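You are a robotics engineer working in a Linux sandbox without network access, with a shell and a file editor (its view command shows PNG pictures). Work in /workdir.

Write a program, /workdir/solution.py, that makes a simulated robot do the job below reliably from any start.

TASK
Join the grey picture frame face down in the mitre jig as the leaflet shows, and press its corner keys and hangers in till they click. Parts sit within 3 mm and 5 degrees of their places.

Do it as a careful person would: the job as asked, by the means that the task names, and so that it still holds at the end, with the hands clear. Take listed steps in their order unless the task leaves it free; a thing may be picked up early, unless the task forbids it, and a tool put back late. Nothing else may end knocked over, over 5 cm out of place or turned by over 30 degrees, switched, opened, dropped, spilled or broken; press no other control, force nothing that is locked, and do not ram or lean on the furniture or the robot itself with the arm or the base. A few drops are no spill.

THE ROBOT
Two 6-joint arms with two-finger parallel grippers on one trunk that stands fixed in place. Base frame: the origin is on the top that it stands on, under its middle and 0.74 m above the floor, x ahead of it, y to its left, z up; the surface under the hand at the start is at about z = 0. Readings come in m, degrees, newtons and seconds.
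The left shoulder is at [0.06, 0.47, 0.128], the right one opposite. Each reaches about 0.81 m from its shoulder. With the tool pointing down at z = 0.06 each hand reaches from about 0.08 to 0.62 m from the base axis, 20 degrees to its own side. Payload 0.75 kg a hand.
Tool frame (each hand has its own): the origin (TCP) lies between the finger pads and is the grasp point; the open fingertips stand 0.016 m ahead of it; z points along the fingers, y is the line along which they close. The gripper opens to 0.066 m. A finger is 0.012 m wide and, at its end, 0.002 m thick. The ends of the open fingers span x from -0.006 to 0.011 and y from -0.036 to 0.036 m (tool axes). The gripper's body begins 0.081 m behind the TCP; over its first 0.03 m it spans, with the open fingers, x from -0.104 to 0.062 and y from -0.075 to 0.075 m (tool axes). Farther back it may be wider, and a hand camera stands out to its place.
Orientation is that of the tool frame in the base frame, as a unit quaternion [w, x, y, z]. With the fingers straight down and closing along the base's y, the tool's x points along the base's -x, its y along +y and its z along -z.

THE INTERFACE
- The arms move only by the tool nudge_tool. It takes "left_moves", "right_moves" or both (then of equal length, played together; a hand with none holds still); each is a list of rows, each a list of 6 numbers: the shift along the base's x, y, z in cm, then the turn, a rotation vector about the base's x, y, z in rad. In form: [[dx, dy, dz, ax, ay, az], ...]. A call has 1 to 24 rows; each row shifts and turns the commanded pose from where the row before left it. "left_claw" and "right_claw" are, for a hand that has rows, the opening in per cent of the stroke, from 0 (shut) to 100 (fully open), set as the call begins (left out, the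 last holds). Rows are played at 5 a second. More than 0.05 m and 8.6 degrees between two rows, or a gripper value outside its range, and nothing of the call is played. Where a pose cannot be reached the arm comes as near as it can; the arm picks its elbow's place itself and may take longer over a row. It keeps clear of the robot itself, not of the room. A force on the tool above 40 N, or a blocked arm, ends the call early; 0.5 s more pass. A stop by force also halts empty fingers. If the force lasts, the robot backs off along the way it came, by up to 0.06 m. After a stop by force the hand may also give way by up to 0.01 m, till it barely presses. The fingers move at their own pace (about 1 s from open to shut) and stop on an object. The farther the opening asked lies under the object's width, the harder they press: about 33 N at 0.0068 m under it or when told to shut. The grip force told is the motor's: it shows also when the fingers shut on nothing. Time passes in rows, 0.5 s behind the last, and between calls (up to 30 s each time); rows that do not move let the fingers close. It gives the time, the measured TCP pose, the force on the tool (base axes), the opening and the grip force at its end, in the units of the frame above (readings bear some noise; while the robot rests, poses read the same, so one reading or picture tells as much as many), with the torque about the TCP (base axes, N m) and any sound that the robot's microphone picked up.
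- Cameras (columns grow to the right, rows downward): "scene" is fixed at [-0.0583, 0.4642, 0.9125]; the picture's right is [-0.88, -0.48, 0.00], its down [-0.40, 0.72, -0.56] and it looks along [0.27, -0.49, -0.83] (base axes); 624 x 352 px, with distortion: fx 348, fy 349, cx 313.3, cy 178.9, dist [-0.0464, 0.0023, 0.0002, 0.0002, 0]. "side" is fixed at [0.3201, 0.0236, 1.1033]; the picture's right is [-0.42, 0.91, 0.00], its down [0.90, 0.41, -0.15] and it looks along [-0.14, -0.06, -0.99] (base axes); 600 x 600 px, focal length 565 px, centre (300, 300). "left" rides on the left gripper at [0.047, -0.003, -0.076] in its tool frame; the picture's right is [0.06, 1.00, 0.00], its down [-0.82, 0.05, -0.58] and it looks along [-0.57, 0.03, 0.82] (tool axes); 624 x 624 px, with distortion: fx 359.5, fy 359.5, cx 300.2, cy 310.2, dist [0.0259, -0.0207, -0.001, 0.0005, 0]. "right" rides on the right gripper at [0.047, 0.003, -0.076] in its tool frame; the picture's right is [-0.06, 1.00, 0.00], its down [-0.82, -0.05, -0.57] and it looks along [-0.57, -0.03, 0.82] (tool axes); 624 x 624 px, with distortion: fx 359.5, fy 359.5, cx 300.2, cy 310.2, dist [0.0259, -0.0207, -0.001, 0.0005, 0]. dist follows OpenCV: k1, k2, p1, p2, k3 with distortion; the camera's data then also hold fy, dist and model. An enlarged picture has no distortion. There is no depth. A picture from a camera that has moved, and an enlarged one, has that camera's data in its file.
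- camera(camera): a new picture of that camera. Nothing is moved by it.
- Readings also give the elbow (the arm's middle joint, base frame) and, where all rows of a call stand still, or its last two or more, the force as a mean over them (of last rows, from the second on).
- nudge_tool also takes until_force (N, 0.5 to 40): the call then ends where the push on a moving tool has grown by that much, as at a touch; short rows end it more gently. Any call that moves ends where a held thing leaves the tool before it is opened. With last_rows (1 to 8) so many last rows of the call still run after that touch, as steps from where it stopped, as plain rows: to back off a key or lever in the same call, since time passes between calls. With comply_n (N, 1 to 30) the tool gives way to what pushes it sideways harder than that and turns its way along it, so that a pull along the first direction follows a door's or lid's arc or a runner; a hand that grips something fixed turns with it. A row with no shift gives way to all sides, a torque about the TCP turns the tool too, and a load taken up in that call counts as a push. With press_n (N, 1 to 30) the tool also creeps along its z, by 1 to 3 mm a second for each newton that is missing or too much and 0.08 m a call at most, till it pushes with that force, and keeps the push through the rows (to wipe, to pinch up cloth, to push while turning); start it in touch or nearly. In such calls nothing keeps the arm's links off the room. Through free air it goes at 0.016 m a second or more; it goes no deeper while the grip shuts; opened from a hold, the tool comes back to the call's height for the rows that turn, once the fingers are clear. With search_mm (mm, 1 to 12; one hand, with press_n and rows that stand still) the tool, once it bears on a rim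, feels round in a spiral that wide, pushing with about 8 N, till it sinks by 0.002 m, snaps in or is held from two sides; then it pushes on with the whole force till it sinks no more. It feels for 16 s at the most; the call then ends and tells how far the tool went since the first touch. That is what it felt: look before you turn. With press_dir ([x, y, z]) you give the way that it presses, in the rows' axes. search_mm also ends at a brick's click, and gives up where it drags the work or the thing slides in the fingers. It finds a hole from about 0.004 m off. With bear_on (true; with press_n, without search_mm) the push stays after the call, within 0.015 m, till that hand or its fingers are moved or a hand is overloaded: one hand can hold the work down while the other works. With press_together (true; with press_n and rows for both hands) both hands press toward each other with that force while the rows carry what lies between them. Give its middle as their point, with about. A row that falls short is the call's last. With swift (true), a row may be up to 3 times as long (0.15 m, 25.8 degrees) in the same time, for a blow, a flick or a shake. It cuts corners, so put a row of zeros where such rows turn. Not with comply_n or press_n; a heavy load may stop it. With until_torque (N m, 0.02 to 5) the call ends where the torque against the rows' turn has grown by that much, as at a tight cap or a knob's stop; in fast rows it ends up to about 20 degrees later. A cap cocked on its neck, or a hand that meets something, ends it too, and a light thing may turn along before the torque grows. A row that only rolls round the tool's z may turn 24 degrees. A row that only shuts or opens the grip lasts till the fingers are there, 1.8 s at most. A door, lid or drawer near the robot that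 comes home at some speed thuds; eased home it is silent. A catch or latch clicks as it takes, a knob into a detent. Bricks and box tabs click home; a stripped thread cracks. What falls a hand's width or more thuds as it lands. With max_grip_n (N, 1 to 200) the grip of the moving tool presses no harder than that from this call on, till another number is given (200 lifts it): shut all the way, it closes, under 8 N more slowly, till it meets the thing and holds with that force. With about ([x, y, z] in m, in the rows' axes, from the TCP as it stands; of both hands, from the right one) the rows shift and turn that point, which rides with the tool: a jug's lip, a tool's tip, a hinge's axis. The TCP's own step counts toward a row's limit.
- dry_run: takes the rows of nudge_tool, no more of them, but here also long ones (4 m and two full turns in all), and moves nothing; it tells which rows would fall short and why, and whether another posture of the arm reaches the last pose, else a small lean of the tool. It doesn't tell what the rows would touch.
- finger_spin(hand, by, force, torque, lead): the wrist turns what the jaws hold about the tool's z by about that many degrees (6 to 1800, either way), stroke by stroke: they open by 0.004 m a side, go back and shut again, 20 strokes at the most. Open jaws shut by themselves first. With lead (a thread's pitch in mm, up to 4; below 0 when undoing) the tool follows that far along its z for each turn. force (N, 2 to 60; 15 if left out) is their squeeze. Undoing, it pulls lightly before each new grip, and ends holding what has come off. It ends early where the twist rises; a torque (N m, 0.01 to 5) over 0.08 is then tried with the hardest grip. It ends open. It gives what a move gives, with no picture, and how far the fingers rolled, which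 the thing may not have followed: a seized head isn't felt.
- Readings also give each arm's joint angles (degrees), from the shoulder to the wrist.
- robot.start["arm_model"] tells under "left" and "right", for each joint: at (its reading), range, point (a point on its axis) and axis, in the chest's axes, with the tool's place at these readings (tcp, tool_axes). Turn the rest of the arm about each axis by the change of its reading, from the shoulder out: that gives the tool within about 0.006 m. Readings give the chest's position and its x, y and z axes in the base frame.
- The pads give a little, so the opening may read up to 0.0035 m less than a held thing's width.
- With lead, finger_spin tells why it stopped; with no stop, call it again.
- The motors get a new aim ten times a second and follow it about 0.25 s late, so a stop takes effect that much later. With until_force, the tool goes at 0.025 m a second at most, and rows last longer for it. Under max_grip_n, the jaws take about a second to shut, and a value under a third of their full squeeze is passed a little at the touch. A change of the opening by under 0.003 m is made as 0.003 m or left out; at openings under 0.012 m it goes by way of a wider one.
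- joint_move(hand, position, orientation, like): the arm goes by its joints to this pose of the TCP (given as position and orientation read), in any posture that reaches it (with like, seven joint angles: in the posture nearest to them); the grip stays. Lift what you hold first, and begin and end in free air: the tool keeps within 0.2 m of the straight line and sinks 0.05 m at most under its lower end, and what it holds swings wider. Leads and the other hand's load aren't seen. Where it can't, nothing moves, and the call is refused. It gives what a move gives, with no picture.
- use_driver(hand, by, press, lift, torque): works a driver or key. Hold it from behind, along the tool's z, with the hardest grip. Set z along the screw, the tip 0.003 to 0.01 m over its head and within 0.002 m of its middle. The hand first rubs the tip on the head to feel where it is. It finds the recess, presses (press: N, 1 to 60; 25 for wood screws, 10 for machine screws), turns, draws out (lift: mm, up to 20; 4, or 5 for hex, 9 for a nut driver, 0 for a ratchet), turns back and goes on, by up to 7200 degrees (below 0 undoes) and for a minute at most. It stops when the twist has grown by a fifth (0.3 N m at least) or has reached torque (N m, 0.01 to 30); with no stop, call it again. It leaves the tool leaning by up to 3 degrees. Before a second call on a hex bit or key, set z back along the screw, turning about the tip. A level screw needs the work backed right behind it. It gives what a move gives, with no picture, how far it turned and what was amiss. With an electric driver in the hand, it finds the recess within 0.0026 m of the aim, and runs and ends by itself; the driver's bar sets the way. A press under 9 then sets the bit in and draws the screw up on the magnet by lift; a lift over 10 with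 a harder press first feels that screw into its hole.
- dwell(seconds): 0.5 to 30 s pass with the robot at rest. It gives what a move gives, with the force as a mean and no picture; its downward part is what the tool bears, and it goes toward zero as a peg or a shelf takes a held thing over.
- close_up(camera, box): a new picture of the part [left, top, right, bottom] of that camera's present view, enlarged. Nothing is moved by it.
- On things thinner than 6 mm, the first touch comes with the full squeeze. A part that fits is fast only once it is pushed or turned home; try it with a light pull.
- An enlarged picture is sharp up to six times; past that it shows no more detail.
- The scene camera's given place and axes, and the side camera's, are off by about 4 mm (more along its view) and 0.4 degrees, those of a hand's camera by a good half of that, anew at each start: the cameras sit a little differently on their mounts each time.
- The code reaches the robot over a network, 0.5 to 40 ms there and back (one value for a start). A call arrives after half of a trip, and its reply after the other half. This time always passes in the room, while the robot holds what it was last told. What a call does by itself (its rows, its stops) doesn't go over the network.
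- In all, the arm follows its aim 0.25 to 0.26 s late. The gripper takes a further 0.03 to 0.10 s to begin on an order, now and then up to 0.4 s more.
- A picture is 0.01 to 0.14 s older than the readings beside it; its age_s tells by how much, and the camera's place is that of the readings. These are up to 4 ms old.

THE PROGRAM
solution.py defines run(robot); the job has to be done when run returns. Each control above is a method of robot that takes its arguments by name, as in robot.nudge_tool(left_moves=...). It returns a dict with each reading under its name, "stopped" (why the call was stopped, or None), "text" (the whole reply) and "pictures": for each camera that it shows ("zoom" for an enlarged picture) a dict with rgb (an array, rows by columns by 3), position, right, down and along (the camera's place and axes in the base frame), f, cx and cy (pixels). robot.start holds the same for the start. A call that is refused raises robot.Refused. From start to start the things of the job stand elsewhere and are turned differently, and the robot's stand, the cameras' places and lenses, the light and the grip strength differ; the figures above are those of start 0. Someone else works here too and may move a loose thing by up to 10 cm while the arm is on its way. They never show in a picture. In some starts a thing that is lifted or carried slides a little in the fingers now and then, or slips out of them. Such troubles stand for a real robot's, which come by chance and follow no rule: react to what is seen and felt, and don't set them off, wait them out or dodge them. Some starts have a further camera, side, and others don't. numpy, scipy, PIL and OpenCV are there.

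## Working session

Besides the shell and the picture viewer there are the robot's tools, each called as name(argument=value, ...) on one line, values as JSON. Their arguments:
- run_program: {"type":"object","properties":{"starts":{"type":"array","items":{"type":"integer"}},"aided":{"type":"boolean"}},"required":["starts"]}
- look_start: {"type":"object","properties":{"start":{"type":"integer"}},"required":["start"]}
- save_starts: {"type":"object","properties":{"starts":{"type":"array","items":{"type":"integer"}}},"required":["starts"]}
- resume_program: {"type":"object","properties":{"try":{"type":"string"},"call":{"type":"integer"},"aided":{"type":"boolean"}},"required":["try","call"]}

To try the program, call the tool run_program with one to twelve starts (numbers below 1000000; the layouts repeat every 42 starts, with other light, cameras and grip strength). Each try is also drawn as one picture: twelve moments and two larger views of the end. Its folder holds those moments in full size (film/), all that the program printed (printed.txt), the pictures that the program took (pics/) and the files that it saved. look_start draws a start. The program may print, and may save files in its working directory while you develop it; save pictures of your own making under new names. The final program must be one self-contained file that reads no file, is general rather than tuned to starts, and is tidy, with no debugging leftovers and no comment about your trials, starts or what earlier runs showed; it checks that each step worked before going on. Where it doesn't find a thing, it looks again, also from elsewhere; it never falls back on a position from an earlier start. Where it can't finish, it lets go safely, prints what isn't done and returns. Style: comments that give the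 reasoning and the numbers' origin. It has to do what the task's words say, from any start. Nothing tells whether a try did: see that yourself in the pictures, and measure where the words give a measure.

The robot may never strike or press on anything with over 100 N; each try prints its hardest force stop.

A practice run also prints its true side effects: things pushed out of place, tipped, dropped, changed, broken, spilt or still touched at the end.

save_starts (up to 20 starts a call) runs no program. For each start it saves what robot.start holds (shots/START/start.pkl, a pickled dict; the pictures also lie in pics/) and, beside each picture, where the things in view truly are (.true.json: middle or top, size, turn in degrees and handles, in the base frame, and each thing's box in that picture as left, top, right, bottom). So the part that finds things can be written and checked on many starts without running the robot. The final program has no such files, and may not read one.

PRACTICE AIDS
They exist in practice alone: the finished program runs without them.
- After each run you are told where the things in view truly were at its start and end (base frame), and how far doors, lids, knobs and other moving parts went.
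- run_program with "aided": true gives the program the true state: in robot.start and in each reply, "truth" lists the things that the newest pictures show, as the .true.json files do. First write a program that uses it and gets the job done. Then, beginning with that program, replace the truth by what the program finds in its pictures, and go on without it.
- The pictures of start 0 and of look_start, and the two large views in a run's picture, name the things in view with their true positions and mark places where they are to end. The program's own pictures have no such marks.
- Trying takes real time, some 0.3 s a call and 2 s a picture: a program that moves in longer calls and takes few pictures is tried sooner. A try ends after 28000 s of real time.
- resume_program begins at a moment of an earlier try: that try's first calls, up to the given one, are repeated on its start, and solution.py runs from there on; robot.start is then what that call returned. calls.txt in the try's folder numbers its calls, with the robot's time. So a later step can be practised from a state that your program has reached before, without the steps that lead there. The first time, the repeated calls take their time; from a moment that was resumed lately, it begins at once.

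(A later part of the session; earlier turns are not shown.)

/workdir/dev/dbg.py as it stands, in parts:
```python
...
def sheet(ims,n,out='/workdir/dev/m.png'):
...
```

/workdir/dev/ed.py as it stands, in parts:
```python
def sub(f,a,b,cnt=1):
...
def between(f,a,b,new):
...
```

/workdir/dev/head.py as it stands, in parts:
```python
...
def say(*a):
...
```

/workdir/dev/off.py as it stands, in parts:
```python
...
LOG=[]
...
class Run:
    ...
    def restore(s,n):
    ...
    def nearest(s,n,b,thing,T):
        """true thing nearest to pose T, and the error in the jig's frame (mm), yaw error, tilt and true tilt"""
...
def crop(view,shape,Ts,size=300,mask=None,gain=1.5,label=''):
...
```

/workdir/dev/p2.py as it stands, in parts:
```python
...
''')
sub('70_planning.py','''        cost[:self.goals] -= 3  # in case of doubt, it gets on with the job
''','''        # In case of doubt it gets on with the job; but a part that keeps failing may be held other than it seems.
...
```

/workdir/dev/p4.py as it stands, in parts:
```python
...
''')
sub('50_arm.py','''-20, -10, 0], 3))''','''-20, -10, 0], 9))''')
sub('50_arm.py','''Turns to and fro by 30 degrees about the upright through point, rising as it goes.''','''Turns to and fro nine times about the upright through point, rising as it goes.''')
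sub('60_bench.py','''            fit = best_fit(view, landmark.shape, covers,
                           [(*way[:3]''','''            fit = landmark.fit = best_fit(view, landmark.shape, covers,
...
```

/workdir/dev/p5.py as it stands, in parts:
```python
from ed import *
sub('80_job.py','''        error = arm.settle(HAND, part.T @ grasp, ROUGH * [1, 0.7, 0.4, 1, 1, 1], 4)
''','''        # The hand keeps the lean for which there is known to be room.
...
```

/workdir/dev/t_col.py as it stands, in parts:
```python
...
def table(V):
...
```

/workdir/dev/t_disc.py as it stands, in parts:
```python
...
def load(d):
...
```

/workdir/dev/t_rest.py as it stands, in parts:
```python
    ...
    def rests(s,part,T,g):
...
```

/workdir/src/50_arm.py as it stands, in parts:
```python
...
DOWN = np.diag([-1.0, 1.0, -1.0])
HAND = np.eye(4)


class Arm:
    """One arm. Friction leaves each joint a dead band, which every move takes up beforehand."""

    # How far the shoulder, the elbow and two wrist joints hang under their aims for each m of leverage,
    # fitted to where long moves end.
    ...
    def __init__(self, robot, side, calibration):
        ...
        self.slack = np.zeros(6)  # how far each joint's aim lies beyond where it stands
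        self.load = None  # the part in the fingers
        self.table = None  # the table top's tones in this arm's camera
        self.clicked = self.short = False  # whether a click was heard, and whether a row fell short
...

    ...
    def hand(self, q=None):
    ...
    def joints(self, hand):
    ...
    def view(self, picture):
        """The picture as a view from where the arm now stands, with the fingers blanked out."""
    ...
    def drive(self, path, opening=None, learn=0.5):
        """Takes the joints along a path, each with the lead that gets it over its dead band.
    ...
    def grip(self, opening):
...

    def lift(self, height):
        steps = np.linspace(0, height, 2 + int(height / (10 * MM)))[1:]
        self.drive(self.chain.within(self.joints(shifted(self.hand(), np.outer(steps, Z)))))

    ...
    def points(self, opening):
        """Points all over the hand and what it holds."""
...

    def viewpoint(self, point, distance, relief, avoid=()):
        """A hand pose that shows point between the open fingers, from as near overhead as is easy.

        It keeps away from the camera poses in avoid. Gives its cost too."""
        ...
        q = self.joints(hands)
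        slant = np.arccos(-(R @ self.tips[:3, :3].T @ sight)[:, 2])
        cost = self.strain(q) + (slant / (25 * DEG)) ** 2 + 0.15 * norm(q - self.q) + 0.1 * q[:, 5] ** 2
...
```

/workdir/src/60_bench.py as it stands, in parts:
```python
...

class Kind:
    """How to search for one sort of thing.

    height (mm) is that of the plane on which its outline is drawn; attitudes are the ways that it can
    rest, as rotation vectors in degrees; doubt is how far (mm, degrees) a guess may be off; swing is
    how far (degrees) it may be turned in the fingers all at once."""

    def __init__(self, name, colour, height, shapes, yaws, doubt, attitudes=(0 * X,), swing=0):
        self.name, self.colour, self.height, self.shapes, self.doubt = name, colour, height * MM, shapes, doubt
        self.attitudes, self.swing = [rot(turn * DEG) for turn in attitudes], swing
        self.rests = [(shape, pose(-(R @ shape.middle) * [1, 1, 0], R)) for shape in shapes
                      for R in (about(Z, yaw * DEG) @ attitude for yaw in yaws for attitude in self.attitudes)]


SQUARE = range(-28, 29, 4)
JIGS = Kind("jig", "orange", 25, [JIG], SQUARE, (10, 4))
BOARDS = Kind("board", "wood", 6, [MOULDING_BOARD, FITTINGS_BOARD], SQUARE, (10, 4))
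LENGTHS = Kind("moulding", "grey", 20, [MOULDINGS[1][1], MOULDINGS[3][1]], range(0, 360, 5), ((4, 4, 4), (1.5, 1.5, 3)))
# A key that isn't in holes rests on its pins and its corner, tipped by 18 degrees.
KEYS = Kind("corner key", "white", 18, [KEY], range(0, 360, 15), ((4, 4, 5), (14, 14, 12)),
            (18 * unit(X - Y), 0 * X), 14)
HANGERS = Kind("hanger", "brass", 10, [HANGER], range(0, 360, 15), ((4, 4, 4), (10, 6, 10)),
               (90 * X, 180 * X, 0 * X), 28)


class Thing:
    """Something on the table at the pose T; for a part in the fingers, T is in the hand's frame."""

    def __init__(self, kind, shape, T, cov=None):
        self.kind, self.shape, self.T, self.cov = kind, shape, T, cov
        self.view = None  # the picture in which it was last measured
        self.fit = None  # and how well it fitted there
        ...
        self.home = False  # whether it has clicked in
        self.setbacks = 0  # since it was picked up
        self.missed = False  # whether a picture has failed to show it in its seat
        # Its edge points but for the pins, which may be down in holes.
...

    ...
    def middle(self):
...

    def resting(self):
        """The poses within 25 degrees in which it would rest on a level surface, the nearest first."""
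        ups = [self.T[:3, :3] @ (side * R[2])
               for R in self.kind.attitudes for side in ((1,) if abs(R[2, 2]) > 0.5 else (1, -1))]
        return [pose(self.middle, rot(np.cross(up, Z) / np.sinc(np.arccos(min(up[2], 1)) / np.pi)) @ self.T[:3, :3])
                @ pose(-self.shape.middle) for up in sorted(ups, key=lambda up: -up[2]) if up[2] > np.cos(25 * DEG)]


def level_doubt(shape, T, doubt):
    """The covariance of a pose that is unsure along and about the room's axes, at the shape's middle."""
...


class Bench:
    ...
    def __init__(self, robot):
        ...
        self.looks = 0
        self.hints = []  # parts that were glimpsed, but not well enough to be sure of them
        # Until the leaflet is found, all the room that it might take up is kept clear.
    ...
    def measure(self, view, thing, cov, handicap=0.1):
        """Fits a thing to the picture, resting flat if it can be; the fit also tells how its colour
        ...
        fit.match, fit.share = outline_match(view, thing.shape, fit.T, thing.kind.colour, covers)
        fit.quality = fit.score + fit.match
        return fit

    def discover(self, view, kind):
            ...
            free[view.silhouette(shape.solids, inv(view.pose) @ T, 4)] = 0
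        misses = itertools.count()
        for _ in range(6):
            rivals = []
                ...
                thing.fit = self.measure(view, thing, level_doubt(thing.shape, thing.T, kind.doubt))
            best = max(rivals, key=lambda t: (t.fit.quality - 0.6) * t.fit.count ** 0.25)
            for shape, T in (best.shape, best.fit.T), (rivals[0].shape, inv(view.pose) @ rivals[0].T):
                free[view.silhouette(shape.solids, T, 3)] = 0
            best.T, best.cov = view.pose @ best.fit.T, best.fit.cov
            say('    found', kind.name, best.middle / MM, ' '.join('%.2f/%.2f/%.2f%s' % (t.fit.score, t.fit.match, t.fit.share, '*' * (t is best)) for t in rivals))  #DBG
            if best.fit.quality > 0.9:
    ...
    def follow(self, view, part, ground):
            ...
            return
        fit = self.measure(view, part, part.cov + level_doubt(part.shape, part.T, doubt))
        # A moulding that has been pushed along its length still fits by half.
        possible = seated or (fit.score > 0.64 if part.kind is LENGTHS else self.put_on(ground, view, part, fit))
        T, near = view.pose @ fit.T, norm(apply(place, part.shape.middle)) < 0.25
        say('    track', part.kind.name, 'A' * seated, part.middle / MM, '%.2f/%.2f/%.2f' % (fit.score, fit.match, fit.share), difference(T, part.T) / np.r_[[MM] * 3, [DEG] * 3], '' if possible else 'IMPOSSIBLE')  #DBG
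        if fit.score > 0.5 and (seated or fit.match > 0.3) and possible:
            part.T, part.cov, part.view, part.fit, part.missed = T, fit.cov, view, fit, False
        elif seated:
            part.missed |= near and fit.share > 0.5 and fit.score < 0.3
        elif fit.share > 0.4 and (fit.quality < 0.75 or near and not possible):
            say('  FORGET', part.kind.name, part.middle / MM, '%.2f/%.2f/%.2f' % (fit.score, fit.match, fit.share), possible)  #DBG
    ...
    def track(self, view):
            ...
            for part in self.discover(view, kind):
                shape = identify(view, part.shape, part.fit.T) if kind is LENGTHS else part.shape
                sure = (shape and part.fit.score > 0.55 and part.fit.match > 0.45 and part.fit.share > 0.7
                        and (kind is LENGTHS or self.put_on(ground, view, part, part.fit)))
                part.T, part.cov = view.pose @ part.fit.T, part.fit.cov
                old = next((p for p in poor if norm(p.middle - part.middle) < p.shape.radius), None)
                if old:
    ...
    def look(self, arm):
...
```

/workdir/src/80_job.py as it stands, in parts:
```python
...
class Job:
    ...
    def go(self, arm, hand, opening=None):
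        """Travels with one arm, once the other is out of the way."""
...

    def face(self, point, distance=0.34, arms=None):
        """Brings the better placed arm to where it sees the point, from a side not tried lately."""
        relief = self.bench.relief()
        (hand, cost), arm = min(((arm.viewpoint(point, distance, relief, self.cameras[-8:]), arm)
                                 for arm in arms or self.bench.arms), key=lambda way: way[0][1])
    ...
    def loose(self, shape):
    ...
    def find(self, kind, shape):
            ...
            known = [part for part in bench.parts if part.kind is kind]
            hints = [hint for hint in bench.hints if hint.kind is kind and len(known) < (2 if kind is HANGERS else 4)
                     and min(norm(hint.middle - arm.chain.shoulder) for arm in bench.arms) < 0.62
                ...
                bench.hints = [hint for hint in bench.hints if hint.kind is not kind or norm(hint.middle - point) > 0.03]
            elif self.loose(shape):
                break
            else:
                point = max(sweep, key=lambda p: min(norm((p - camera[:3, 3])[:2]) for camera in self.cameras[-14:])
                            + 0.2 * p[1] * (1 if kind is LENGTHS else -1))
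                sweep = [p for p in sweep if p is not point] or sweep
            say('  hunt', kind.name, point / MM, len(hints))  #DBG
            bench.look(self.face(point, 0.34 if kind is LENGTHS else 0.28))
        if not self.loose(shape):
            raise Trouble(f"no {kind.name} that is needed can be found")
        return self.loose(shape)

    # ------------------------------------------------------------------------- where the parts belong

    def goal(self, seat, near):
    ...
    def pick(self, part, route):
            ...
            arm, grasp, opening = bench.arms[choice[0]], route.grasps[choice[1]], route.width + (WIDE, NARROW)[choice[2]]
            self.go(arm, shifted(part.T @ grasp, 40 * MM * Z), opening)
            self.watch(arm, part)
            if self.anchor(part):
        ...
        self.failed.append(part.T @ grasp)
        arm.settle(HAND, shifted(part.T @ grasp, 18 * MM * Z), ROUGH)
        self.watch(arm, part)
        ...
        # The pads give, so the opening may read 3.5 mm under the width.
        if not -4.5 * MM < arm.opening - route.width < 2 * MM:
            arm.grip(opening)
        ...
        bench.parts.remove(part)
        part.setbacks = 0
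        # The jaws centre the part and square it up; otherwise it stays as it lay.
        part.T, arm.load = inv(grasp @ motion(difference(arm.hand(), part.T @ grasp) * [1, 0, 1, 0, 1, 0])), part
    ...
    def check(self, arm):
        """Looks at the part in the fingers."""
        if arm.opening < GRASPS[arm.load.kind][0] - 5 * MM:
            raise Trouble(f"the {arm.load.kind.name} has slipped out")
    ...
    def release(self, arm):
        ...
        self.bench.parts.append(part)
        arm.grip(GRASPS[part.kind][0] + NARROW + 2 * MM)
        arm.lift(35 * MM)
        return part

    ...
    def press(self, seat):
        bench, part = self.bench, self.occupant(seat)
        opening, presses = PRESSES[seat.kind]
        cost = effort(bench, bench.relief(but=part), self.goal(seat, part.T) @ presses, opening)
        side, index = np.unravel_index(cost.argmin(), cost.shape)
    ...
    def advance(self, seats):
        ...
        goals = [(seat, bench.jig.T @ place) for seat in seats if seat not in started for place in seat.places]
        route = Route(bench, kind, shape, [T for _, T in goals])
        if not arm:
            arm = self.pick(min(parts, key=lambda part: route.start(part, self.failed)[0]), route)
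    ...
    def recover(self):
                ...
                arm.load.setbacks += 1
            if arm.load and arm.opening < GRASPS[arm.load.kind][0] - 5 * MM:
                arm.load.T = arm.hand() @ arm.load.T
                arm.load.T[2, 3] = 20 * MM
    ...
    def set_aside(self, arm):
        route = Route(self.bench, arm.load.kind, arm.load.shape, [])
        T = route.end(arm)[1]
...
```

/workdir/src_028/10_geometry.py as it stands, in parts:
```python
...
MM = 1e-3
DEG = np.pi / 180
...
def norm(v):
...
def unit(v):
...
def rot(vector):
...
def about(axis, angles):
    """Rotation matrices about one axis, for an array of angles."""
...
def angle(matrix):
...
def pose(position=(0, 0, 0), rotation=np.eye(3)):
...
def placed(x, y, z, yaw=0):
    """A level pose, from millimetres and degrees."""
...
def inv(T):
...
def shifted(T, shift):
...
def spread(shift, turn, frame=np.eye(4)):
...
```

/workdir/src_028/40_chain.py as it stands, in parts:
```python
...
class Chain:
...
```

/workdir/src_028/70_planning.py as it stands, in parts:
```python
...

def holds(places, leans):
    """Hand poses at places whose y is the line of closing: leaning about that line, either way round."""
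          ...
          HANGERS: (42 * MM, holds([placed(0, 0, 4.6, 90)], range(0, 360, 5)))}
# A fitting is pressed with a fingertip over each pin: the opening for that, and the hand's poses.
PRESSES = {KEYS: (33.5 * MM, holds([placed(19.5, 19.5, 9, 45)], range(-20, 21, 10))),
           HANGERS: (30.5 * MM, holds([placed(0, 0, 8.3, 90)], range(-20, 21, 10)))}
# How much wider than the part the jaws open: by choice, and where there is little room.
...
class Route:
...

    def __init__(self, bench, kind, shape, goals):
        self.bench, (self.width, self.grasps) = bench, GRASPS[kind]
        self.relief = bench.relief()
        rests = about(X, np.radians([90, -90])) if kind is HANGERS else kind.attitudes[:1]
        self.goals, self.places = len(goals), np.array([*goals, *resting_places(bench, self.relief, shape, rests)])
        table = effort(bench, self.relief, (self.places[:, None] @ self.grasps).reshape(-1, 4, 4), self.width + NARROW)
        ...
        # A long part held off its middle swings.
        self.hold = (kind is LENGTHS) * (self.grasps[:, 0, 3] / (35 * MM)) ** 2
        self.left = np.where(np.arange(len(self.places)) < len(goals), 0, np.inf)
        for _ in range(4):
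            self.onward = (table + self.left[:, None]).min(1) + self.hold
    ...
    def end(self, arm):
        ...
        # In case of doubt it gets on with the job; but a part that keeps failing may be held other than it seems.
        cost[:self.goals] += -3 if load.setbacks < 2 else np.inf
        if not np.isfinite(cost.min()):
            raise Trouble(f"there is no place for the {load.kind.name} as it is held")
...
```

```bash
cd /workdir; cp -r src src_030; cd dev; cat > p6.py <<'E'
from ed import *
between('60_bench.py','class Kind:','class Thing:','''class Kind:
    """How to search for one sort of thing, of which the job has so many as number says.

    height (mm) is that of the plane on which its outline is drawn; attitudes are the ways that it is
    laid out, as rotation vectors in degrees; doubt is how far (mm, degrees) a guess may be off; swing is
    how far (degrees) it may be turned in the fingers all at once."""

    def __init__(self, name, number, colour, height, shapes, yaws, doubt, attitudes=(0 * X,), tumbles=(), swing=0):
        self.name, self.number, self.colour, self.height, self.shapes = name, number, colour, height * MM, shapes
        self.doubt, self.swing = doubt, swing
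        self.attitudes = [rot(turn * DEG) for turn in attitudes]
        # The poses to try: as it is laid out, and, with the tumbles, as it may lie after a fall.
        self.rests = [[(shape, pose(-R @ shape.middle, R)) for shape in shapes
                       for R in (about(Z, yaw * DEG) @ rot(turn * DEG) for yaw in yaws for turn in turns)]
                      for turns in (attitudes, [*attitudes, *tumbles])]


SQUARE = range(-28, 29, 4)
ANY_WAY = [tilt * about(Z, way * DEG) @ X for tilt in (45, 90, 135) for way in range(0, 360, 45)] + [180 * X]
JIGS = Kind("jig", 1, "orange", 25, [JIG], SQUARE, (10, 4))
BOARDS = Kind("board", 2, "wood", 6, [MOULDING_BOARD, FITTINGS_BOARD], SQUARE, (10, 4))
LENGTHS = Kind("moulding", 4, "grey", 20, [MOULDINGS[1][1], MOULDINGS[3][1]], range(0, 360, 5),
               ((4, 4, 4), (1.5, 1.5, 3)), tumbles=[roll * X for roll in range(30, 360, 30)])
# A key that isn't in holes rests on its pins and its corner, tipped by 18 degrees.
KEYS = Kind("corner key", 4, "white", 18, [KEY], range(0, 360, 15), ((4, 4, 5), (14, 14, 12)),
            (18 * unit(X - Y), 0 * X), ANY_WAY, 14)
HANGERS = Kind("hanger", 2, "brass", 10, [HANGER], range(0, 360, 15), ((4, 4, 4), (10, 6, 10)),
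               (90 * X, 180 * X, 0 * X), [turn for turn in ANY_WAY if turn[0] > -1], 28)


''')
sub('60_bench.py','''        ups = [self.T[:3, :3] @ (side * R[2])
               for R in self.kind.attitudes for side in ((1,) if abs(R[2, 2]) > 0.5 else (1, -1))]
''','''        ups = np.unique([*np.eye(3), *-np.eye(3), *(R[2].round(6) + 0 for R in self.kind.attitudes)], axis=0) @ self.T[:3, :3].T
''')
sub('60_bench.py','''        self.hints = []  #''','''        self.fallen = set()  # the kinds of which a part may have fallen
        self.hints = []  #''')
between('60_bench.py','''        misses = itertools.count()
''','''            best = max(rivals''','''        misses, fallen = itertools.count(), kind in self.fallen and len(known) < kind.number
        for _ in range(6):
            rivals = []
            for shape, T in guesses(view, kind.colour, kind.height, kind.rests[fallen], free):
                thing = Thing(kind, shape, T)
                if not rivals or norm(thing.middle - rivals[0].middle) < 0.4 * shape.radius and all(
                        shape is not other.shape or angle(inv(T) @ other.T) > 22 * DEG for other in rivals):
                    rivals.append(thing)
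                if len(rivals) == (40 if fallen else 2 + 2 * len(kind.attitudes)):
                    break
            if not rivals:
                return
            relief = self.relief()
            for thing in rivals:
                if kind in (JIGS, BOARDS):
                    thing.T = shifted(thing.T, -Z * thing.T[2, 3])
                else:  # along the line of sight to the lowest place where it fits
                    sight = view.pose[:3, 3] - thing.middle - Z * kind.height
                    places = shifted(thing.T, Z * kind.height + np.outer(np.arange(-20, 60) * MM, sight / sight[2]))
                    thing.T = places[np.argmax(relief.clearance(places, thing.shape.points[::3], -4) >= 0)]
                cov = level_doubt(thing.shape, thing.T, kind.doubt)
                if fallen:
                    cov = spread(5, np.array([15, 7, 5]) if kind is LENGTHS else 15, pose(thing.shape.middle))
                thing.fit = self.measure(view, thing, cov)
''')
sub('60_bench.py','''                shape = identify(view, part.shape, part.fit.T) if kind is LENGTHS else part.shape
''','''                shape = identify(view, part.shape, part.fit.T) if kind is LENGTHS else part.shape
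                if kind is LENGTHS and part.T[2, 2] < 0.7:  # it hides its holes, but it is the one that is missing
                    shape = next((m for _, m, _ in MOULDINGS if m.radius == part.shape.radius
                                  and all(m is not other.shape for other in self.parts)), None)
''')
sub('80_job.py','len(known) < (2 if kind is HANGERS else 4)','len(known) < kind.number')
E
python p6.py; cat > t2.py <<'E'
from off import *
import time,sys
r=Run('030_start33'); out=[]
for n in 128,130,147,149,165,167:
    if n not in r.snaps: continue
    b,arm=r.restore(n); b.fallen={LENGTHS}; LOG.clear(); t=time.time(); v=b.look(arm); print(n,'%.1fs'%(time.time()-t),*[l[:330] for l in LOG if 'found moulding' in l][:1],sep='\n')
    for p in b.parts+b.hints:
        if p.kind is LENGTHS and p.view in (v,None) and p.anchor is None and p.fit and p.middle[1]<0: print('   ',p in b.parts,r.nearest(n,b,p,p.T)[1:]); out.append(crop(v,p.shape,[inv(v.pose)@p.T],400,label=str(n)))
sheet(out,4)
E
python t2.py
```

```text
128
5.1s
    found moulding [ 282.7 -105.5   25.9] 0.65/0.81/0.95 0.86/0.71/0.64 0.63/0.75/0.94 0.85/0.74/0.98 0.46/0.58/0.84 0.67/0.60/0.90 0.52/0.54/0.93 0.69/0.61/0.90 0.64/0.39/0.76 0.72/0.75/0.37 0.39/-0.04/0.92 0.62/0.56/0.49 0.65/0.78/0.98 0.90/0.80/0.95 0.49/0.56/0.88 0.52/0.26/0.99 0.63/0.35/0.97 0.63/0.75/0.98 0.57/0.69/1.00 0.
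    True (array([-0.5, -1.0, -4.1]), np.float64(0.5654524032061659), np.float64(86.3445792205197))
130
12.8s
    found moulding [ 284.3 -104.9   25.1] 0.62/0.77/0.91 0.84/0.72/0.97 0.62/0.73/0.96 0.84/0.72/0.98* 0.59/0.49/1.00 0.65/0.54/0.88 0.50/0.54/0.88 0.67/0.56/0.92 0.57/0.32/0.90 0.45/0.15/0.88 0.58/0.33/0.95 0.59/0.53/0.62 0.38/-0.02/1.00 0.51/0.30/0.89 0.54/0.52/1.00 0.34/0.01/1.00 0.65/0.79/0.94 0.66/0.35/1.00 0.73/0.34/0.99 0
    True (array([ 1.1, -0.4, -4.9]), np.float64(0.16493782948617763), np.float64(91.63600012997745))
147
4.5s
    found moulding [ 278.6 -118.5   11.0] 0.51/0.37/0.52 0.34/0.13/0.55 0.51/0.37/0.67 0.44/0.30/0.57 0.53/0.41/0.66 0.29/0.26/0.65 0.38/0.01/0.65 0.62/0.34/0.58 0.21/-0.08/0.51 0.60/0.42/0.52 0.38/0.01/0.53 0.51/0.25/0.55 0.36/0.24/0.78 0.60/0.41/0.57 0.53/0.39/0.50 0.30/0.25/0.50 0.00/0.00/0.00 0.50/0.15/0.63 0.20/0.01/0.56 0.
    False (array([ -4.3, -14.1, -19.0]), np.float64(0.6207779577472934), np.float64(90.65866482552795))
149
5.4s
    found moulding [279.5 -94.7  48.1] 0.40/0.25/0.73 0.42/0.27/0.57 0.32/0.10/0.77 0.30/0.17/0.77 0.31/0.19/0.68 0.45/0.17/0.58 0.39/-0.08/0.91 0.39/0.30/0.65 0.77/0.45/0.66 0.52/0.30/0.63 0.76/0.44/0.66 0.52/0.42/0.65 0.33/0.28/0.73 0.28/0.11/0.69 0.39/0.17/0.75 0.39/0.31/0.67 0.67/0.63/0.52* 0.32/0.14/0.69 0.63/0.40/0.67 0.51
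    False (array([-3.9,  9.7, 18.1]), np.float64(12.554848804419976), np.float64(141.5969401237683))
```

View /workdir/dev/m.png

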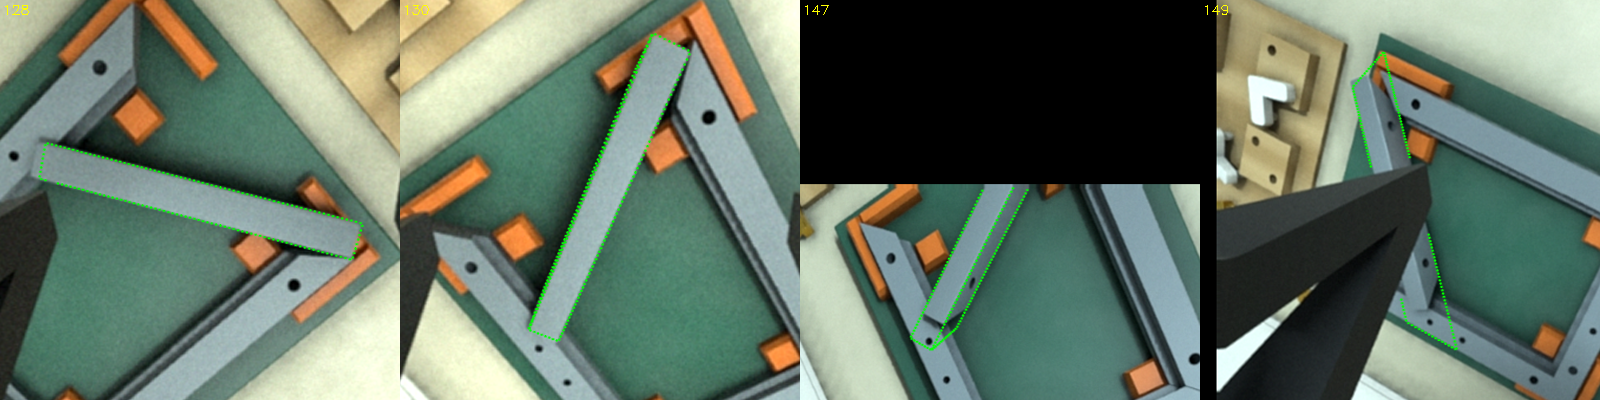

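```bash
cd /workdir/dev; cat > p7.py <<'E'
from ed import *
# --- perception: the look-alike
sub('60_bench.py','''        self.missed = False''','''        self.lead = None  # for a part that may have fallen: by how much it fits better than it would turned over
        self.missed = False''')
sub('60_bench.py','''def level_doubt(''','''def turned_over(part):
    """The part with its back and its front changed over, which leaves the outline from above as it is."""
    axis, height = (unit(X + Y), 4.5) if part.kind is KEYS else (Y, -10 if part.kind is LENGTHS else 4)
    return Thing(part.kind, part.shape, part.T @ pose(2 * height * MM * Z, about(axis, np.pi)), part.cov)


def level_doubt(''')
sub('60_bench.py','''        fit = self.measure(view, part, part.cov + level_doubt(part.shape, part.T, doubt))
''','''        fit = self.measure(view, part, part.cov + level_doubt(part.shape, part.T, doubt))
        if part.lead is not None and not seated:
            others, rival = self.parts, turned_over(part)
            self.parts = [other for other in others if other is not part]
            rival = self.measure(view, rival, level_doubt(part.shape, rival.T, (4, 4)))
            self.parts, part.lead = others, part.lead + fit.worth - rival.worth
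            say('    flip %.2f %.2f/%.2f %d vs %.2f/%.2f %d' % (part.lead, fit.score, fit.match, fit.count, rival.score, rival.match, rival.count))  #DBG
            if part.lead < 0:
                fit, part.lead = rival, -part.lead
''')
sub('60_bench.py','''        fit.quality = fit.score + fit.match
''','''        fit.quality = fit.score + fit.match
        fit.worth = (fit.quality - 0.6) * fit.count ** 0.25  # of two good fits, the one that explains more
''')
sub('60_bench.py','key=lambda t: (t.fit.quality - 0.6) * t.fit.count ** 0.25)','key=lambda thing: thing.fit.worth)')
sub('60_bench.py','''            best.T, best.cov = view.pose @ best.fit.T, best.fit.cov
''','''            best.T, best.cov, best.lead = view.pose @ best.fit.T, best.fit.cov, 0 if fallen else None
''')
# --- arm
sub('50_arm.py','''    def lift(self, height):
        steps = np.linspace(0, height, 2 + int(height / (10 * MM)))[1:]
        self.drive(self.chain.within(self.joints(shifted(self.hand(), np.outer(steps, Z)))))''','''    def lift(self, height, way=Z):
        steps = np.linspace(0, height, 2 + int(height / (10 * MM)))[1:]
        self.drive(self.chain.within(self.joints(shifted(self.hand(), np.outer(steps, way)))))''')
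sub('50_arm.py','''HAND = np.eye(4)
''','''HAND = np.eye(4)


def outlet(hand):
    """The steepest way up that runs along the jaws' faces, so that they clear what lies between them."""
    return unit(Z - hand[2, 1] * hand[:3, 1])
''')
sub('50_arm.py','''        self.load = None  # the part in the fingers
''','''        self.load, self.width = None, 0  # the part in the fingers, and the opening at which they met it
''')
sub('50_arm.py','''    def viewpoint(self, point, distance, relief, avoid=()):
        """A hand pose that shows point between the open fingers, from as near overhead as is easy.
''','''    def viewpoint(self, point, distance, relief, avoid, side):
        """A hand pose that shows point between the open fingers, from as near the direction side as is easy.
''')
sub('50_arm.py','''np.arccos(-(R @ self.tips[:3, :3].T @ sight)[:, 2])''','''np.arccos(np.minimum(-R @ self.tips[:3, :3].T @ sight @ side, 1))''')
# --- planning
between('70_planning.py','def holds(','# A fitting is pressed','''def holds(width, places, leans):
    """Hand poses at places whose y is the line of closing: leaning about that line, either way round.

    Each comes with the width (mm) between the jaws."""
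    return [(width * MM, place @ pose(rotation=about(Y, lean * DEG) @ about(Z, turn) @ DOWN))
            for place in places for lean in leans for turn in (0, np.pi)]


# A moulding is taken low enough to catch the lip of its rebate, a key across either arm, and a
# hanger by its ends: one that lies on its side comes upright as the hand leans the other way.
KEY_ARMS = placed(28, 7, 3.5), placed(7, 28, 3.5, 90)
GRASPS = {LENGTHS: holds(28, [placed(x, 0, -13) for x in (0, -20, 20, -50, 50)], range(-30, 31, 15)),
          KEYS: holds(14, KEY_ARMS, range(-30, 31, 15)),
          HANGERS: holds(42, [placed(0, 0, 4.6, 90)], range(0, 360, 5))}
# For a part that has fallen over: more grasps, and how it can be put down on the way to upright. A moulding
# is taken by its faces and let go 45 degrees over, past its tipping point at 54 to 58; a key that lies on
# its back is let go 76 degrees over, just past its own.
RIGHTING = {LENGTHS: (holds(20, [placed(x, y, -10) @ pose(rotation=about(X, roll * DEG))
                                 for x in (0, -20, 20) for y, roll in ((-5, 90), (1, -90))], (-15, 0, 15)),
                      about(X, np.radians([45, -45]))),
            KEYS: (holds(14, KEY_ARMS, range(50, 311, 10)), (about(X, 76 * DEG), about(Y, -76 * DEG))),
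            HANGERS: ([], [])}
''')
sub('70_planning.py','''PRESSES = {KEYS: (33.5 * MM, holds([placed(19.5, 19.5, 9, 45)], range(-20, 21, 10))),
           HANGERS: (30.5 * MM, holds([placed(0, 0, 8.3, 90)], range(-20, 21, 10)))}''','''PRESSES = {KEYS: holds(33.5, [placed(19.5, 19.5, 9, 45)], range(-20, 21, 10)),
           HANGERS: holds(30.5, [placed(0, 0, 8.3, 90)], range(-20, 21, 10))}''')
sub('70_planning.py','# A fitting is pressed with a fingertip over each pin: the opening for that, and the hand\'s poses.','# A fitting is pressed with a fingertip over each pin.')
sub('70_planning.py','''    def __init__(self, bench, kind, shape, goals):
        self.bench, (self.width, self.grasps) = bench, GRASPS[kind]
        self.relief = bench.relief()
        rests = about(X, np.radians([90, -90])) if kind is HANGERS else kind.attitudes[:1]
''','''    def __init__(self, bench, kind, shape, goals, upset=False):
        grasps, tipped = RIGHTING[kind] if upset else ([], [])
        self.widths, self.grasps = map(np.array, zip(*GRASPS[kind], *grasps))
        self.bench, self.relief, self.width = bench, bench.relief(), self.widths.max()
        rests = [*(about(X, np.radians([90, -90])) if kind is HANGERS else kind.attitudes[:1]), *tipped]
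''')
sub('70_planning.py','''        self.hold = (kind is LENGTHS) * (self.grasps[:, 0, 3] / (35 * MM)) ** 2
''','''        self.hold = (kind is LENGTHS) * (self.grasps[:, 0, 3] / (35 * MM)) ** 2
        table[:, :len(goals), len(GRASPS[kind]):] = np.inf
''')
sub('70_planning.py','''        cost[:self.goals] += -3 if load.setbacks < 2 else np.inf
''','''        cost[:self.goals] += -3 if load.setbacks < 2 and not load.upset else np.inf
''')
sub('60_bench.py','''        self.setbacks = 0  # since it was picked up
''','''        self.setbacks, self.upset = 0, False  # since it was picked up; whether it is held to be set upright
''')
# --- job
sub('80_job.py','''    def face(self, point, distance=0.34, arms=None):''','''    def face(self, point, distance=0.34, arms=None, side=Z):''')
sub('80_job.py','''self.cameras[-8:]), arm)''','''self.cameras[-8:], side), arm)''')
sub('80_job.py','''            elif self.loose(shape):
                break
            else:
''','''            elif self.loose(shape):
                break
            else:
                bench.fallen.add(kind)
''')
sub('80_job.py','''            bench.look(self.face(point, 0.34 if kind is LENGTHS else 0.28))
''','''            bench.look(self.face(point, 0.34 if kind is LENGTHS else 0.28))
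            # Only from the side can it be seen which way up a fallen part lies.
            for part in [part for part in self.loose(shape) if part.lead == 0 and (kind is not LENGTHS or part.T[2, 2] < 0.7)]:
                across = unit(part.T[:3, :3] @ (Z + 0.3 * Y) * [1, 1, 0])
                for way in 1, -1:
                    bench.look(self.face(part.middle, 0.26, side=unit(Z + 0.8 * way * across)))
''')
sub('80_job.py','''            self.go(arm, shifted(part.T @ grasp, 40 * MM * Z), opening)
''','''            up = outlet(part.T @ grasp) * MM
            self.go(arm, shifted(part.T @ grasp, 40 * up), opening)
''')
sub('80_job.py','''shifted(part.T @ grasp, 18 * MM * Z)''','''shifted(part.T @ grasp, 18 * up)''',2)
sub('80_job.py','''arm.opening - route.width < 2 * MM''','''arm.opening - route.widths[choice[1]] < 2 * MM''')
sub('80_job.py','''        part.setbacks = 0
''','''        arm.width, part.setbacks, part.upset, part.lead = arm.opening, 0, choice[1] >= len(GRASPS[part.kind]), None
''')
sub('80_job.py','''        if arm.opening < GRASPS[arm.load.kind][0] - 5 * MM:''','''        if arm.opening < arm.width - 4 * MM:''')
sub('80_job.py','''        arm.grip(GRASPS[part.kind][0] + NARROW + 2 * MM)
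        arm.lift(35 * MM)
''','''        arm.grip(arm.width + NARROW + 3 * MM)
        arm.lift(35 * MM, outlet(arm.hand()))
''')
sub('80_job.py','''        opening, presses = PRESSES[seat.kind]
''','''        (opening, *_), presses = map(np.array, zip(*PRESSES[seat.kind]))
''')
sub('80_job.py','''        route = Route(bench, kind, shape, [T for _, T in goals])
''','''        upset = arm.load.upset if arm else any(part.T[2, 2] < 0.8 for part in parts)
        route = Route(bench, kind, shape, [T for _, T in goals], upset)
''')
sub('80_job.py','''            if arm.load and arm.opening < GRASPS[arm.load.kind][0] - 5 * MM:
''','''            if arm.load and arm.opening < arm.width - 4 * MM:
                self.bench.fallen.add(arm.load.kind)
''')
sub('80_job.py','''arm.load.shape, [])''','''arm.load.shape, [], arm.load.upset)''')
E
python p7.py; cd ..; python build.py e_job; sed -n 1,12p runs/030_start33/calls.txt; grep -n "^12[5-8]" runs/030_start33/calls.txt | cut -c1-100
```

```text
1948 lines
1 3.3 s nudge_tool
2 5.2 s nudge_tool
3 5.2 s camera
4 7.6 s nudge_tool
5 7.6 s camera
6 10.0 s nudge_tool
7 10.0 s camera
8 12.4 s nudge_tool
9 12.4 s camera
10 17.2 s nudge_tool
11 21.5 s nudge_tool
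12 21.6 s camera
125:125 201.2 s camera
126:126 205.5 s nudge_tool
127:127 211.0 s nudge_tool
128:128 211.0 s camera
```

```bash
cd /workdir; ls; wc -l src/*; ls tries 2>/dev/null | tail -20
```

```text
build.py
dev
pics
runs
shots
solution.py
src
src_022
src_025
src_028
src_030
src_old
start0
    94 src/10_geometry.py
   104 src/20_shapes.py
    84 src/25_models.py
   186 src/30_vision.py
    67 src/40_chain.py
    90 src/45_calibration.py
    49 src/47_relief.py
   256 src/50_arm.py
    72 src/55_search.py
   318 src/60_bench.py
   125 src/70_planning.py
   444 src/80_job.py
  1889 total
```

```bash
cd /workdir; cat src/10_geometry* src/20_shapes* src/25_models*
```

```text
import itertools

import cv2
import numpy as np
from scipy.linalg import block_diag
from scipy.spatial import ConvexHull
from scipy.spatial.transform import Rotation

MM = 1e-3
DEG = np.pi / 180
X, Y, Z = np.eye(3)


class Trouble(Exception):
    """A step did not work; the job looks again and takes it up from what it finds."""


# ----------------------------------------------------------------------------- rigid motions
# A pose is a 4 x 4 matrix. A small change of it is (shift, rotation vector) in its own frame.

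def norm(v):
    return np.linalg.norm(v, axis=-1)


def unit(v):
    return v / norm(v)[..., None]


def rot(vector):
    return cv2.Rodrigues(np.asarray(vector, float))[0]


def about(axis, angles):
    """Rotation matrices about one axis, for an array of angles."""
    K, angles = skew(axis), np.asarray(angles)[..., None, None]
    return np.eye(3) + np.sin(angles) * K + (1 - np.cos(angles)) * (K @ K)


def rotvec(matrix):
    return Rotation.from_matrix(matrix[:3, :3]).as_rotvec()


def angle(matrix):
    return np.arccos(np.clip((np.trace(matrix[:3, :3]) - 1) / 2, -1, 1))


def pose(position=(0, 0, 0), rotation=np.eye(3)):
    T = np.zeros(np.broadcast_shapes(np.shape(position)[:-1], rotation.shape[:-2]) + (4, 4))
    T[..., :3, :3], T[..., :3, 3], T[..., 3, 3] = rotation, position, 1
    return T


def placed(x, y, z, yaw=0):
    """A level pose, from millimetres and degrees."""
    return pose(np.array([x, y, z]) * MM, about(Z, yaw * DEG))


def inv(T):
    return pose(-T[:3, :3].T @ T[:3, 3], T[:3, :3].T)


def apply(T, points):
    points = np.asarray(points)
    return points @ T[..., :3, :3].swapaxes(-1, -2) + (T[..., None, :3, 3] if T.ndim > 2 else T[:3, 3])


def shifted(T, shift):
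    return pose(T[..., :3, 3] + shift, T[..., :3, :3])


def motion(change):
    return pose(change[:3], rot(change[3:]))


def difference(T, reference):
    """The change that takes reference to T."""
    D = inv(reference) @ T
    return np.r_[D[:3, 3], rotvec(D)]


def skew(v):
    return np.array([[0, -v[2], v[1]], [v[2], 0, -v[0]], [-v[1], v[0], 0]])


def adjoint(T):
    """Carries a small change from T's own frame to the frame that T is given in."""
    R = T[:3, :3]
    return np.block([[R, skew(T[:3, 3]) @ R], [np.zeros((3, 3)), R]])


def spread(shift, turn, frame=np.eye(4)):
    """Covariance of a pose that is unsure by so many mm and degrees along and about frame's axes."""
    A = adjoint(frame) * np.r_[np.ones(3) * shift * MM, np.ones(3) * turn * DEG]
    return A @ A.T


# ----------------------------------------------------------------------------- shapes

class Shape:
    """A union of convex solids (in mm), with points strung along its edges to match to pictures.

    The bulk solids hide things and are in the way like the others, but their edges aren't used."""

    def __init__(self, solids, spacing, holes=(), bulk=()):
        self.solids = [np.asarray(s, float) * MM for s in (*solids, *bulk)]
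        self.count, self.faces, rows = len(solids), [], []
        for index, corners in enumerate(self.solids):
            hull = ConvexHull(corners)
            self.faces.append(np.unique(hull.equations.round(7), axis=0))
            for i, j in ((i, j) for i, near in enumerate(hull.neighbors) for j in near if i < j):
                n1, n2 = hull.equations[[i, j], :3]
                if n1 @ n2 < 0.9999 and index < self.count:
                    a, b = corners[np.intersect1d(hull.simplices[i], hull.simplices[j])]
                    count = max(1, round(norm(b - a) / (spacing * MM)))
                    rows += [[*(a + (b - a) * (k + 0.5) / count), *unit(b - a), *n1, *n2]
                             for k in range(count)]
        self.planes = np.vstack(self.faces)
        self.first = np.cumsum([0] + [len(f) for f in self.faces[:-1]])
        self.corners = np.vstack(self.solids)
        self.middle = (self.corners.min(0) + self.corners.max(0)) / 2
        self.radius = norm(self.corners - self.middle).max()
        self.holes = np.reshape([place for place, _ in holes], (-1, 3)) * MM
        rows = np.array(rows)
        rims = [[(x + radius * np.cos(a)) * MM, (y + radius * np.sin(a)) * MM, z * MM,
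                 -np.sin(a), np.cos(a), 0, *Z, -np.cos(a), -np.sin(a), 0]
                for (x, y, z), radius in holes for a in np.arange(20) * np.pi / 10]
        rows = np.vstack([rows[self._real_edges(rows)], *rims])
        self.points, self.tangents, self.n1, self.n2 = np.split(rows, 4, axis=1)
        # The facets that stand for a round surface show only where they form the outline.
        self.smooth = (self.n1 * self.n2).sum(1) > np.cos(25 * DEG)
        self.rim = np.arange(len(rows)) >= len(rows) - len(rims)

    def _real_edges(self, rows):
        """Drops edge points buried in another solid, and seams where two solids lie flush."""
        points, tangents, n1, n2 = np.split(rows, 4, axis=1)
        keep = self.distance(points) > -0.01 * MM
        for own, other in ((n1, n2), (n2, n1)):
            onward = np.cross(tangents, own)
            beyond = points + 0.3 * MM * onward * np.sign((onward * other).sum(1))[:, None]
            keep &= ~((self.distance(beyond - 0.01 * MM * own) < 0)
                      & (self.distance(beyond + 0.01 * MM * own) > 0))
        once = np.unique(points.round(5), axis=0, return_index=True)[1]
        return keep & np.isin(np.arange(len(rows)), once)

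    def distance(self, points):
        """Signed distance from the surface; beside an edge it errs on the near side."""
        heights = points @ self.planes[:, :3].T + self.planes[:, 3]
        return np.maximum.reduceat(heights, self.first, axis=-1).min(-1)

    def edges(self, eye, outline=False):
        """The edge points that show to the eye (or only the outline and the holes), and their way outward."""
        sight = unit(eye - self.points)
        f1, f2 = (sight * self.n1).sum(1), (sight * self.n2).sum(1)
        plain = (np.maximum(f1, f2) > 0.02) & ((f1 * f2 < 0) | ~(self.smooth | outline))
        index = np.flatnonzero(np.where(self.rim, f1 > 0.1, plain))
        index = index[~self.hides(eye, self.points[index])]
        across = unit(np.cross(self.tangents[index], sight[index]))
        across *= np.where((across * (self.n1 * ~self.rim[:, None] + self.n2)[index]).sum(1) < 0, -1, 1)[:, None]
        if outline:
            beside = self.points[index] + 0.4 * MM * across
            free = self.rim[index] | ~self.hides(eye, eye + 2 * (beside - eye), bulk=False)
            index, across = index[free], across[free]
        return index, across

    def hides(self, eye, points, bulk=True):
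        """Which points have the shape between themselves and the eye."""
        sight = points - eye
        hidden = norm(np.cross(unit(sight), self.middle - eye)) < self.radius + 2 * MM
        if hidden.any():
            height = self.planes[:, :3] @ eye + self.planes[:, 3] + 0.05 * MM
            slope = sight[hidden] @ self.planes[:, :3].T + 1e-12
            crossing = -height / slope
            enter = np.maximum.reduceat(np.where(slope < 0, crossing, 0), self.first, axis=1)
            leave = np.minimum.reduceat(np.where(slope > 0, crossing, 1), self.first, axis=1)
            met = np.maximum(enter, 0) < np.minimum(leave, 1)
            hidden[hidden] = met[:, :None if bulk else self.count].any(1)
        return hidden


def box(x, y, z):
    return list(itertools.product(x, y, z))


def prism(outline, z):
    return [(x, y, h) for x, y in outline for h in z]


def turned(x, y, profile):
    """A round solid about a vertical line; profile lists (radius, z)."""
    return [(x + r * np.cos(a), y + r * np.sin(a), z)
            for r, z in profile for a in np.arange(16) * np.pi / 8]


def rounded(width, depth, r):
    """The outline of a rectangle from the origin, with round corners."""
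    centres = (width - r, depth - r), (r, depth - r), (r, r), (width - r, r)
    return [(x + r * np.cos(a), y + r * np.sin(a))
            for k, (x, y) in enumerate(centres) for a in (k + np.arange(5) / 4) * np.pi / 2]


# ----------------------------------------------------------------------------- the things
# All sizes are in mm, measured by fitting these shapes to enlarged pictures of the things.

SIGNS = list(itertools.product((1, -1), (1, -1)))


def moulding(length, drilled):
    """x runs along it, y towards the rebate, and z = 0 is its back, where the holes are."""
    def mitred(y0, y1):
        return [(s * (length / 2 - 14 - y), y) for s in (1, -1) for y in (y0, y1)]
    holes = [((s * (length / 2 - 36), -3, 0), 3.75) for s in (1, -1)]
    holes += [((s * 16, -3, 0), 2.7) for s in (1, -1) if drilled]
    return Shape([prism(mitred(-14, 8), (-20, 0)), prism(mitred(8, 14), (-20, -8))], 2.5, holes)


def stop(x, y, top):
    """One of the jig's orange stops; its chamfer leads a moulding in from 2.5 mm off."""
    (x0, x1), (y0, y1) = sorted(x), sorted(y)
    return box(x, y, (14, top - 4)) + box((x0 + 2.5, x1 - 2.5), (y0 + 2.5, y1 - 2.5), (top,))


JIG = Shape([s for a, b in SIGNS for s in (stop((a * 90.4, a * 102.4), (b * 70.4, b * 132.4), 27),
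                                           stop((a * 40.4, a * 90.4), (b * 120.4, b * 132.4), 27),
                                           stop((a * 39.4, a * 61.4), (b * 69.4, b * 91.4), 24))],
            3, bulk=[box((-115, 115), (-145, 145), (0, 14))])

# The leaflet's steps 2 to 5: name, shape, and place in the jig, with the long edge outward.
MOULDINGS = [("drilled long moulding", moulding(240, True), placed(76, 0, 34, 90)),
             ("plain long moulding", moulding(240, False), placed(-76, 0, 34, -90)),
             ("drilled short moulding", moulding(180, True), placed(0, 106, 34, 180)),
             ("plain short moulding", moulding(180, False), placed(0, -106, 34, 0))]

# A key's origin is its outer corner, a hanger's its middle; z = 0 rests on the frame's back.
# The key's edges are bevelled, so its outline is that of a body 0.45 mm thinner each way.
KEY_PINS, HANGER_PINS = np.array([(32, 7, 0), (7, 32, 0)]), np.array([(16, 0, 0), (-16, 0, 0)])
KEY = Shape([prism(rounded(39, 14, 3.75), (0.45, 8.55)), prism(rounded(14, 39, 3.75), (0.45, 8.55)),
             *(turned(x, y, [(3.45, 0.45), (3.45, -6.2), (2.5, -8.7)]) for x, y, _ in KEY_PINS)], 1.3)
HANGER = Shape([box((-21, 21), (-4.8, 4.8), (6.25, 8.3)),
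                *(box((s * 21, s * 11.2), (-4.8, 4.8), (0, 6.25)) for s in (1, -1)),
                *(turned(x, y, [(2.4, 0), (2.4, -6.1), (1.3, -8.6)]) for x, y, _ in HANGER_PINS)], 1.2)

MOULDING_BOARD = Shape([box((-135, 135), (-125, 125), (0, 6))], 4)
KEY_BLOCKS, HANGER_BLOCKS = list(itertools.product((8, -72), (57.5, -38))), [(80.5, 55), (80.5, -40)]
FITTINGS_BOARD = Shape(
    [box((-115, 115), (-100, 100), (0, 6)),
     *(box((x - 24, x + 24), (y - 24, y + 24), (6, 17)) for x, y in KEY_BLOCKS),
     *(box((x - 7, x + 7), (y - 24, y + 24), (6, 17)) for x, y in HANGER_BLOCKS)], 3,
    [*(((x + s, y + s, 17), 4.2) for x, y in KEY_BLOCKS for s in (12.5, -12.5)),
     *(((x, y + s, 17), 3.2) for x, y in HANGER_BLOCKS for s in (16, -16))])

# The leaflet's origin is the middle of its foot; it leans back by 30 degrees.
LEAFLET = Shape([[(x + back, y, z) for x, z in ((0, 1), (152, 265)) for back in (0, 2) for y in (-210, 210)]], 6)

# The robot's own standing parts, in the base frame: the camera pole's foot and the arms' bases.
STANDS = Shape([turned(0, 0, [(55, 0), (55, 45), (35, 130)]),
                *(turned(60, y, profile) for y in (470, -470)
                  for profile in ([(110, 0), (110, 15)], [(65, 0), (65, 190)]))], 20)

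# The hand's frame has the tool's axes, and its origin midway between the two fingertips.
TIP = placed(3, 0, 16)
STROKE = 66 * MM
# The cameras' given places in the tool's frame.
MOUNTS = {"left": pose(np.array([47, -2.8, -76]) * MM, rot(np.array([-28.08, -26.44, 83.63]) * DEG)),
          "right": pose(np.array([47, 2.8, -76]) * MM, rot(np.array([-26.88, -28.54, 90.22]) * DEG))}


def finger(side):
    """A wedge, 10 mm wide at its tip; side is the sign of its y."""
    def section(back):
        return box((-5 - 0.357 * back, 5 + 0.196 * back),
                   (side * 0.098 * back, side * (1.66 + 0.448 * back)), (-back,))
    across = side * 6, side * 33
    return section(0) + section(66), box((-25, 20), across, (-54,)) + box((-28, 30), across, (-66, -84))


def fingers(opening):
    return [np.add(solid, (0, side * opening / MM / 2, 0)) for side in (1, -1) for solid in finger(side)]


# The rest of the hand: the fingers' rail, the camera, the housing opposite it, and the wrist.
HAND_BODY = [box((-30, 28), (-75, 75), (-97, -118)), box((35, 59), (-14, 14), (-84, -110)),
             box((-107, -30), (-24, 24), (-108, -150)), box((-38, 32), (-35, 35), (-118, -240))]
```

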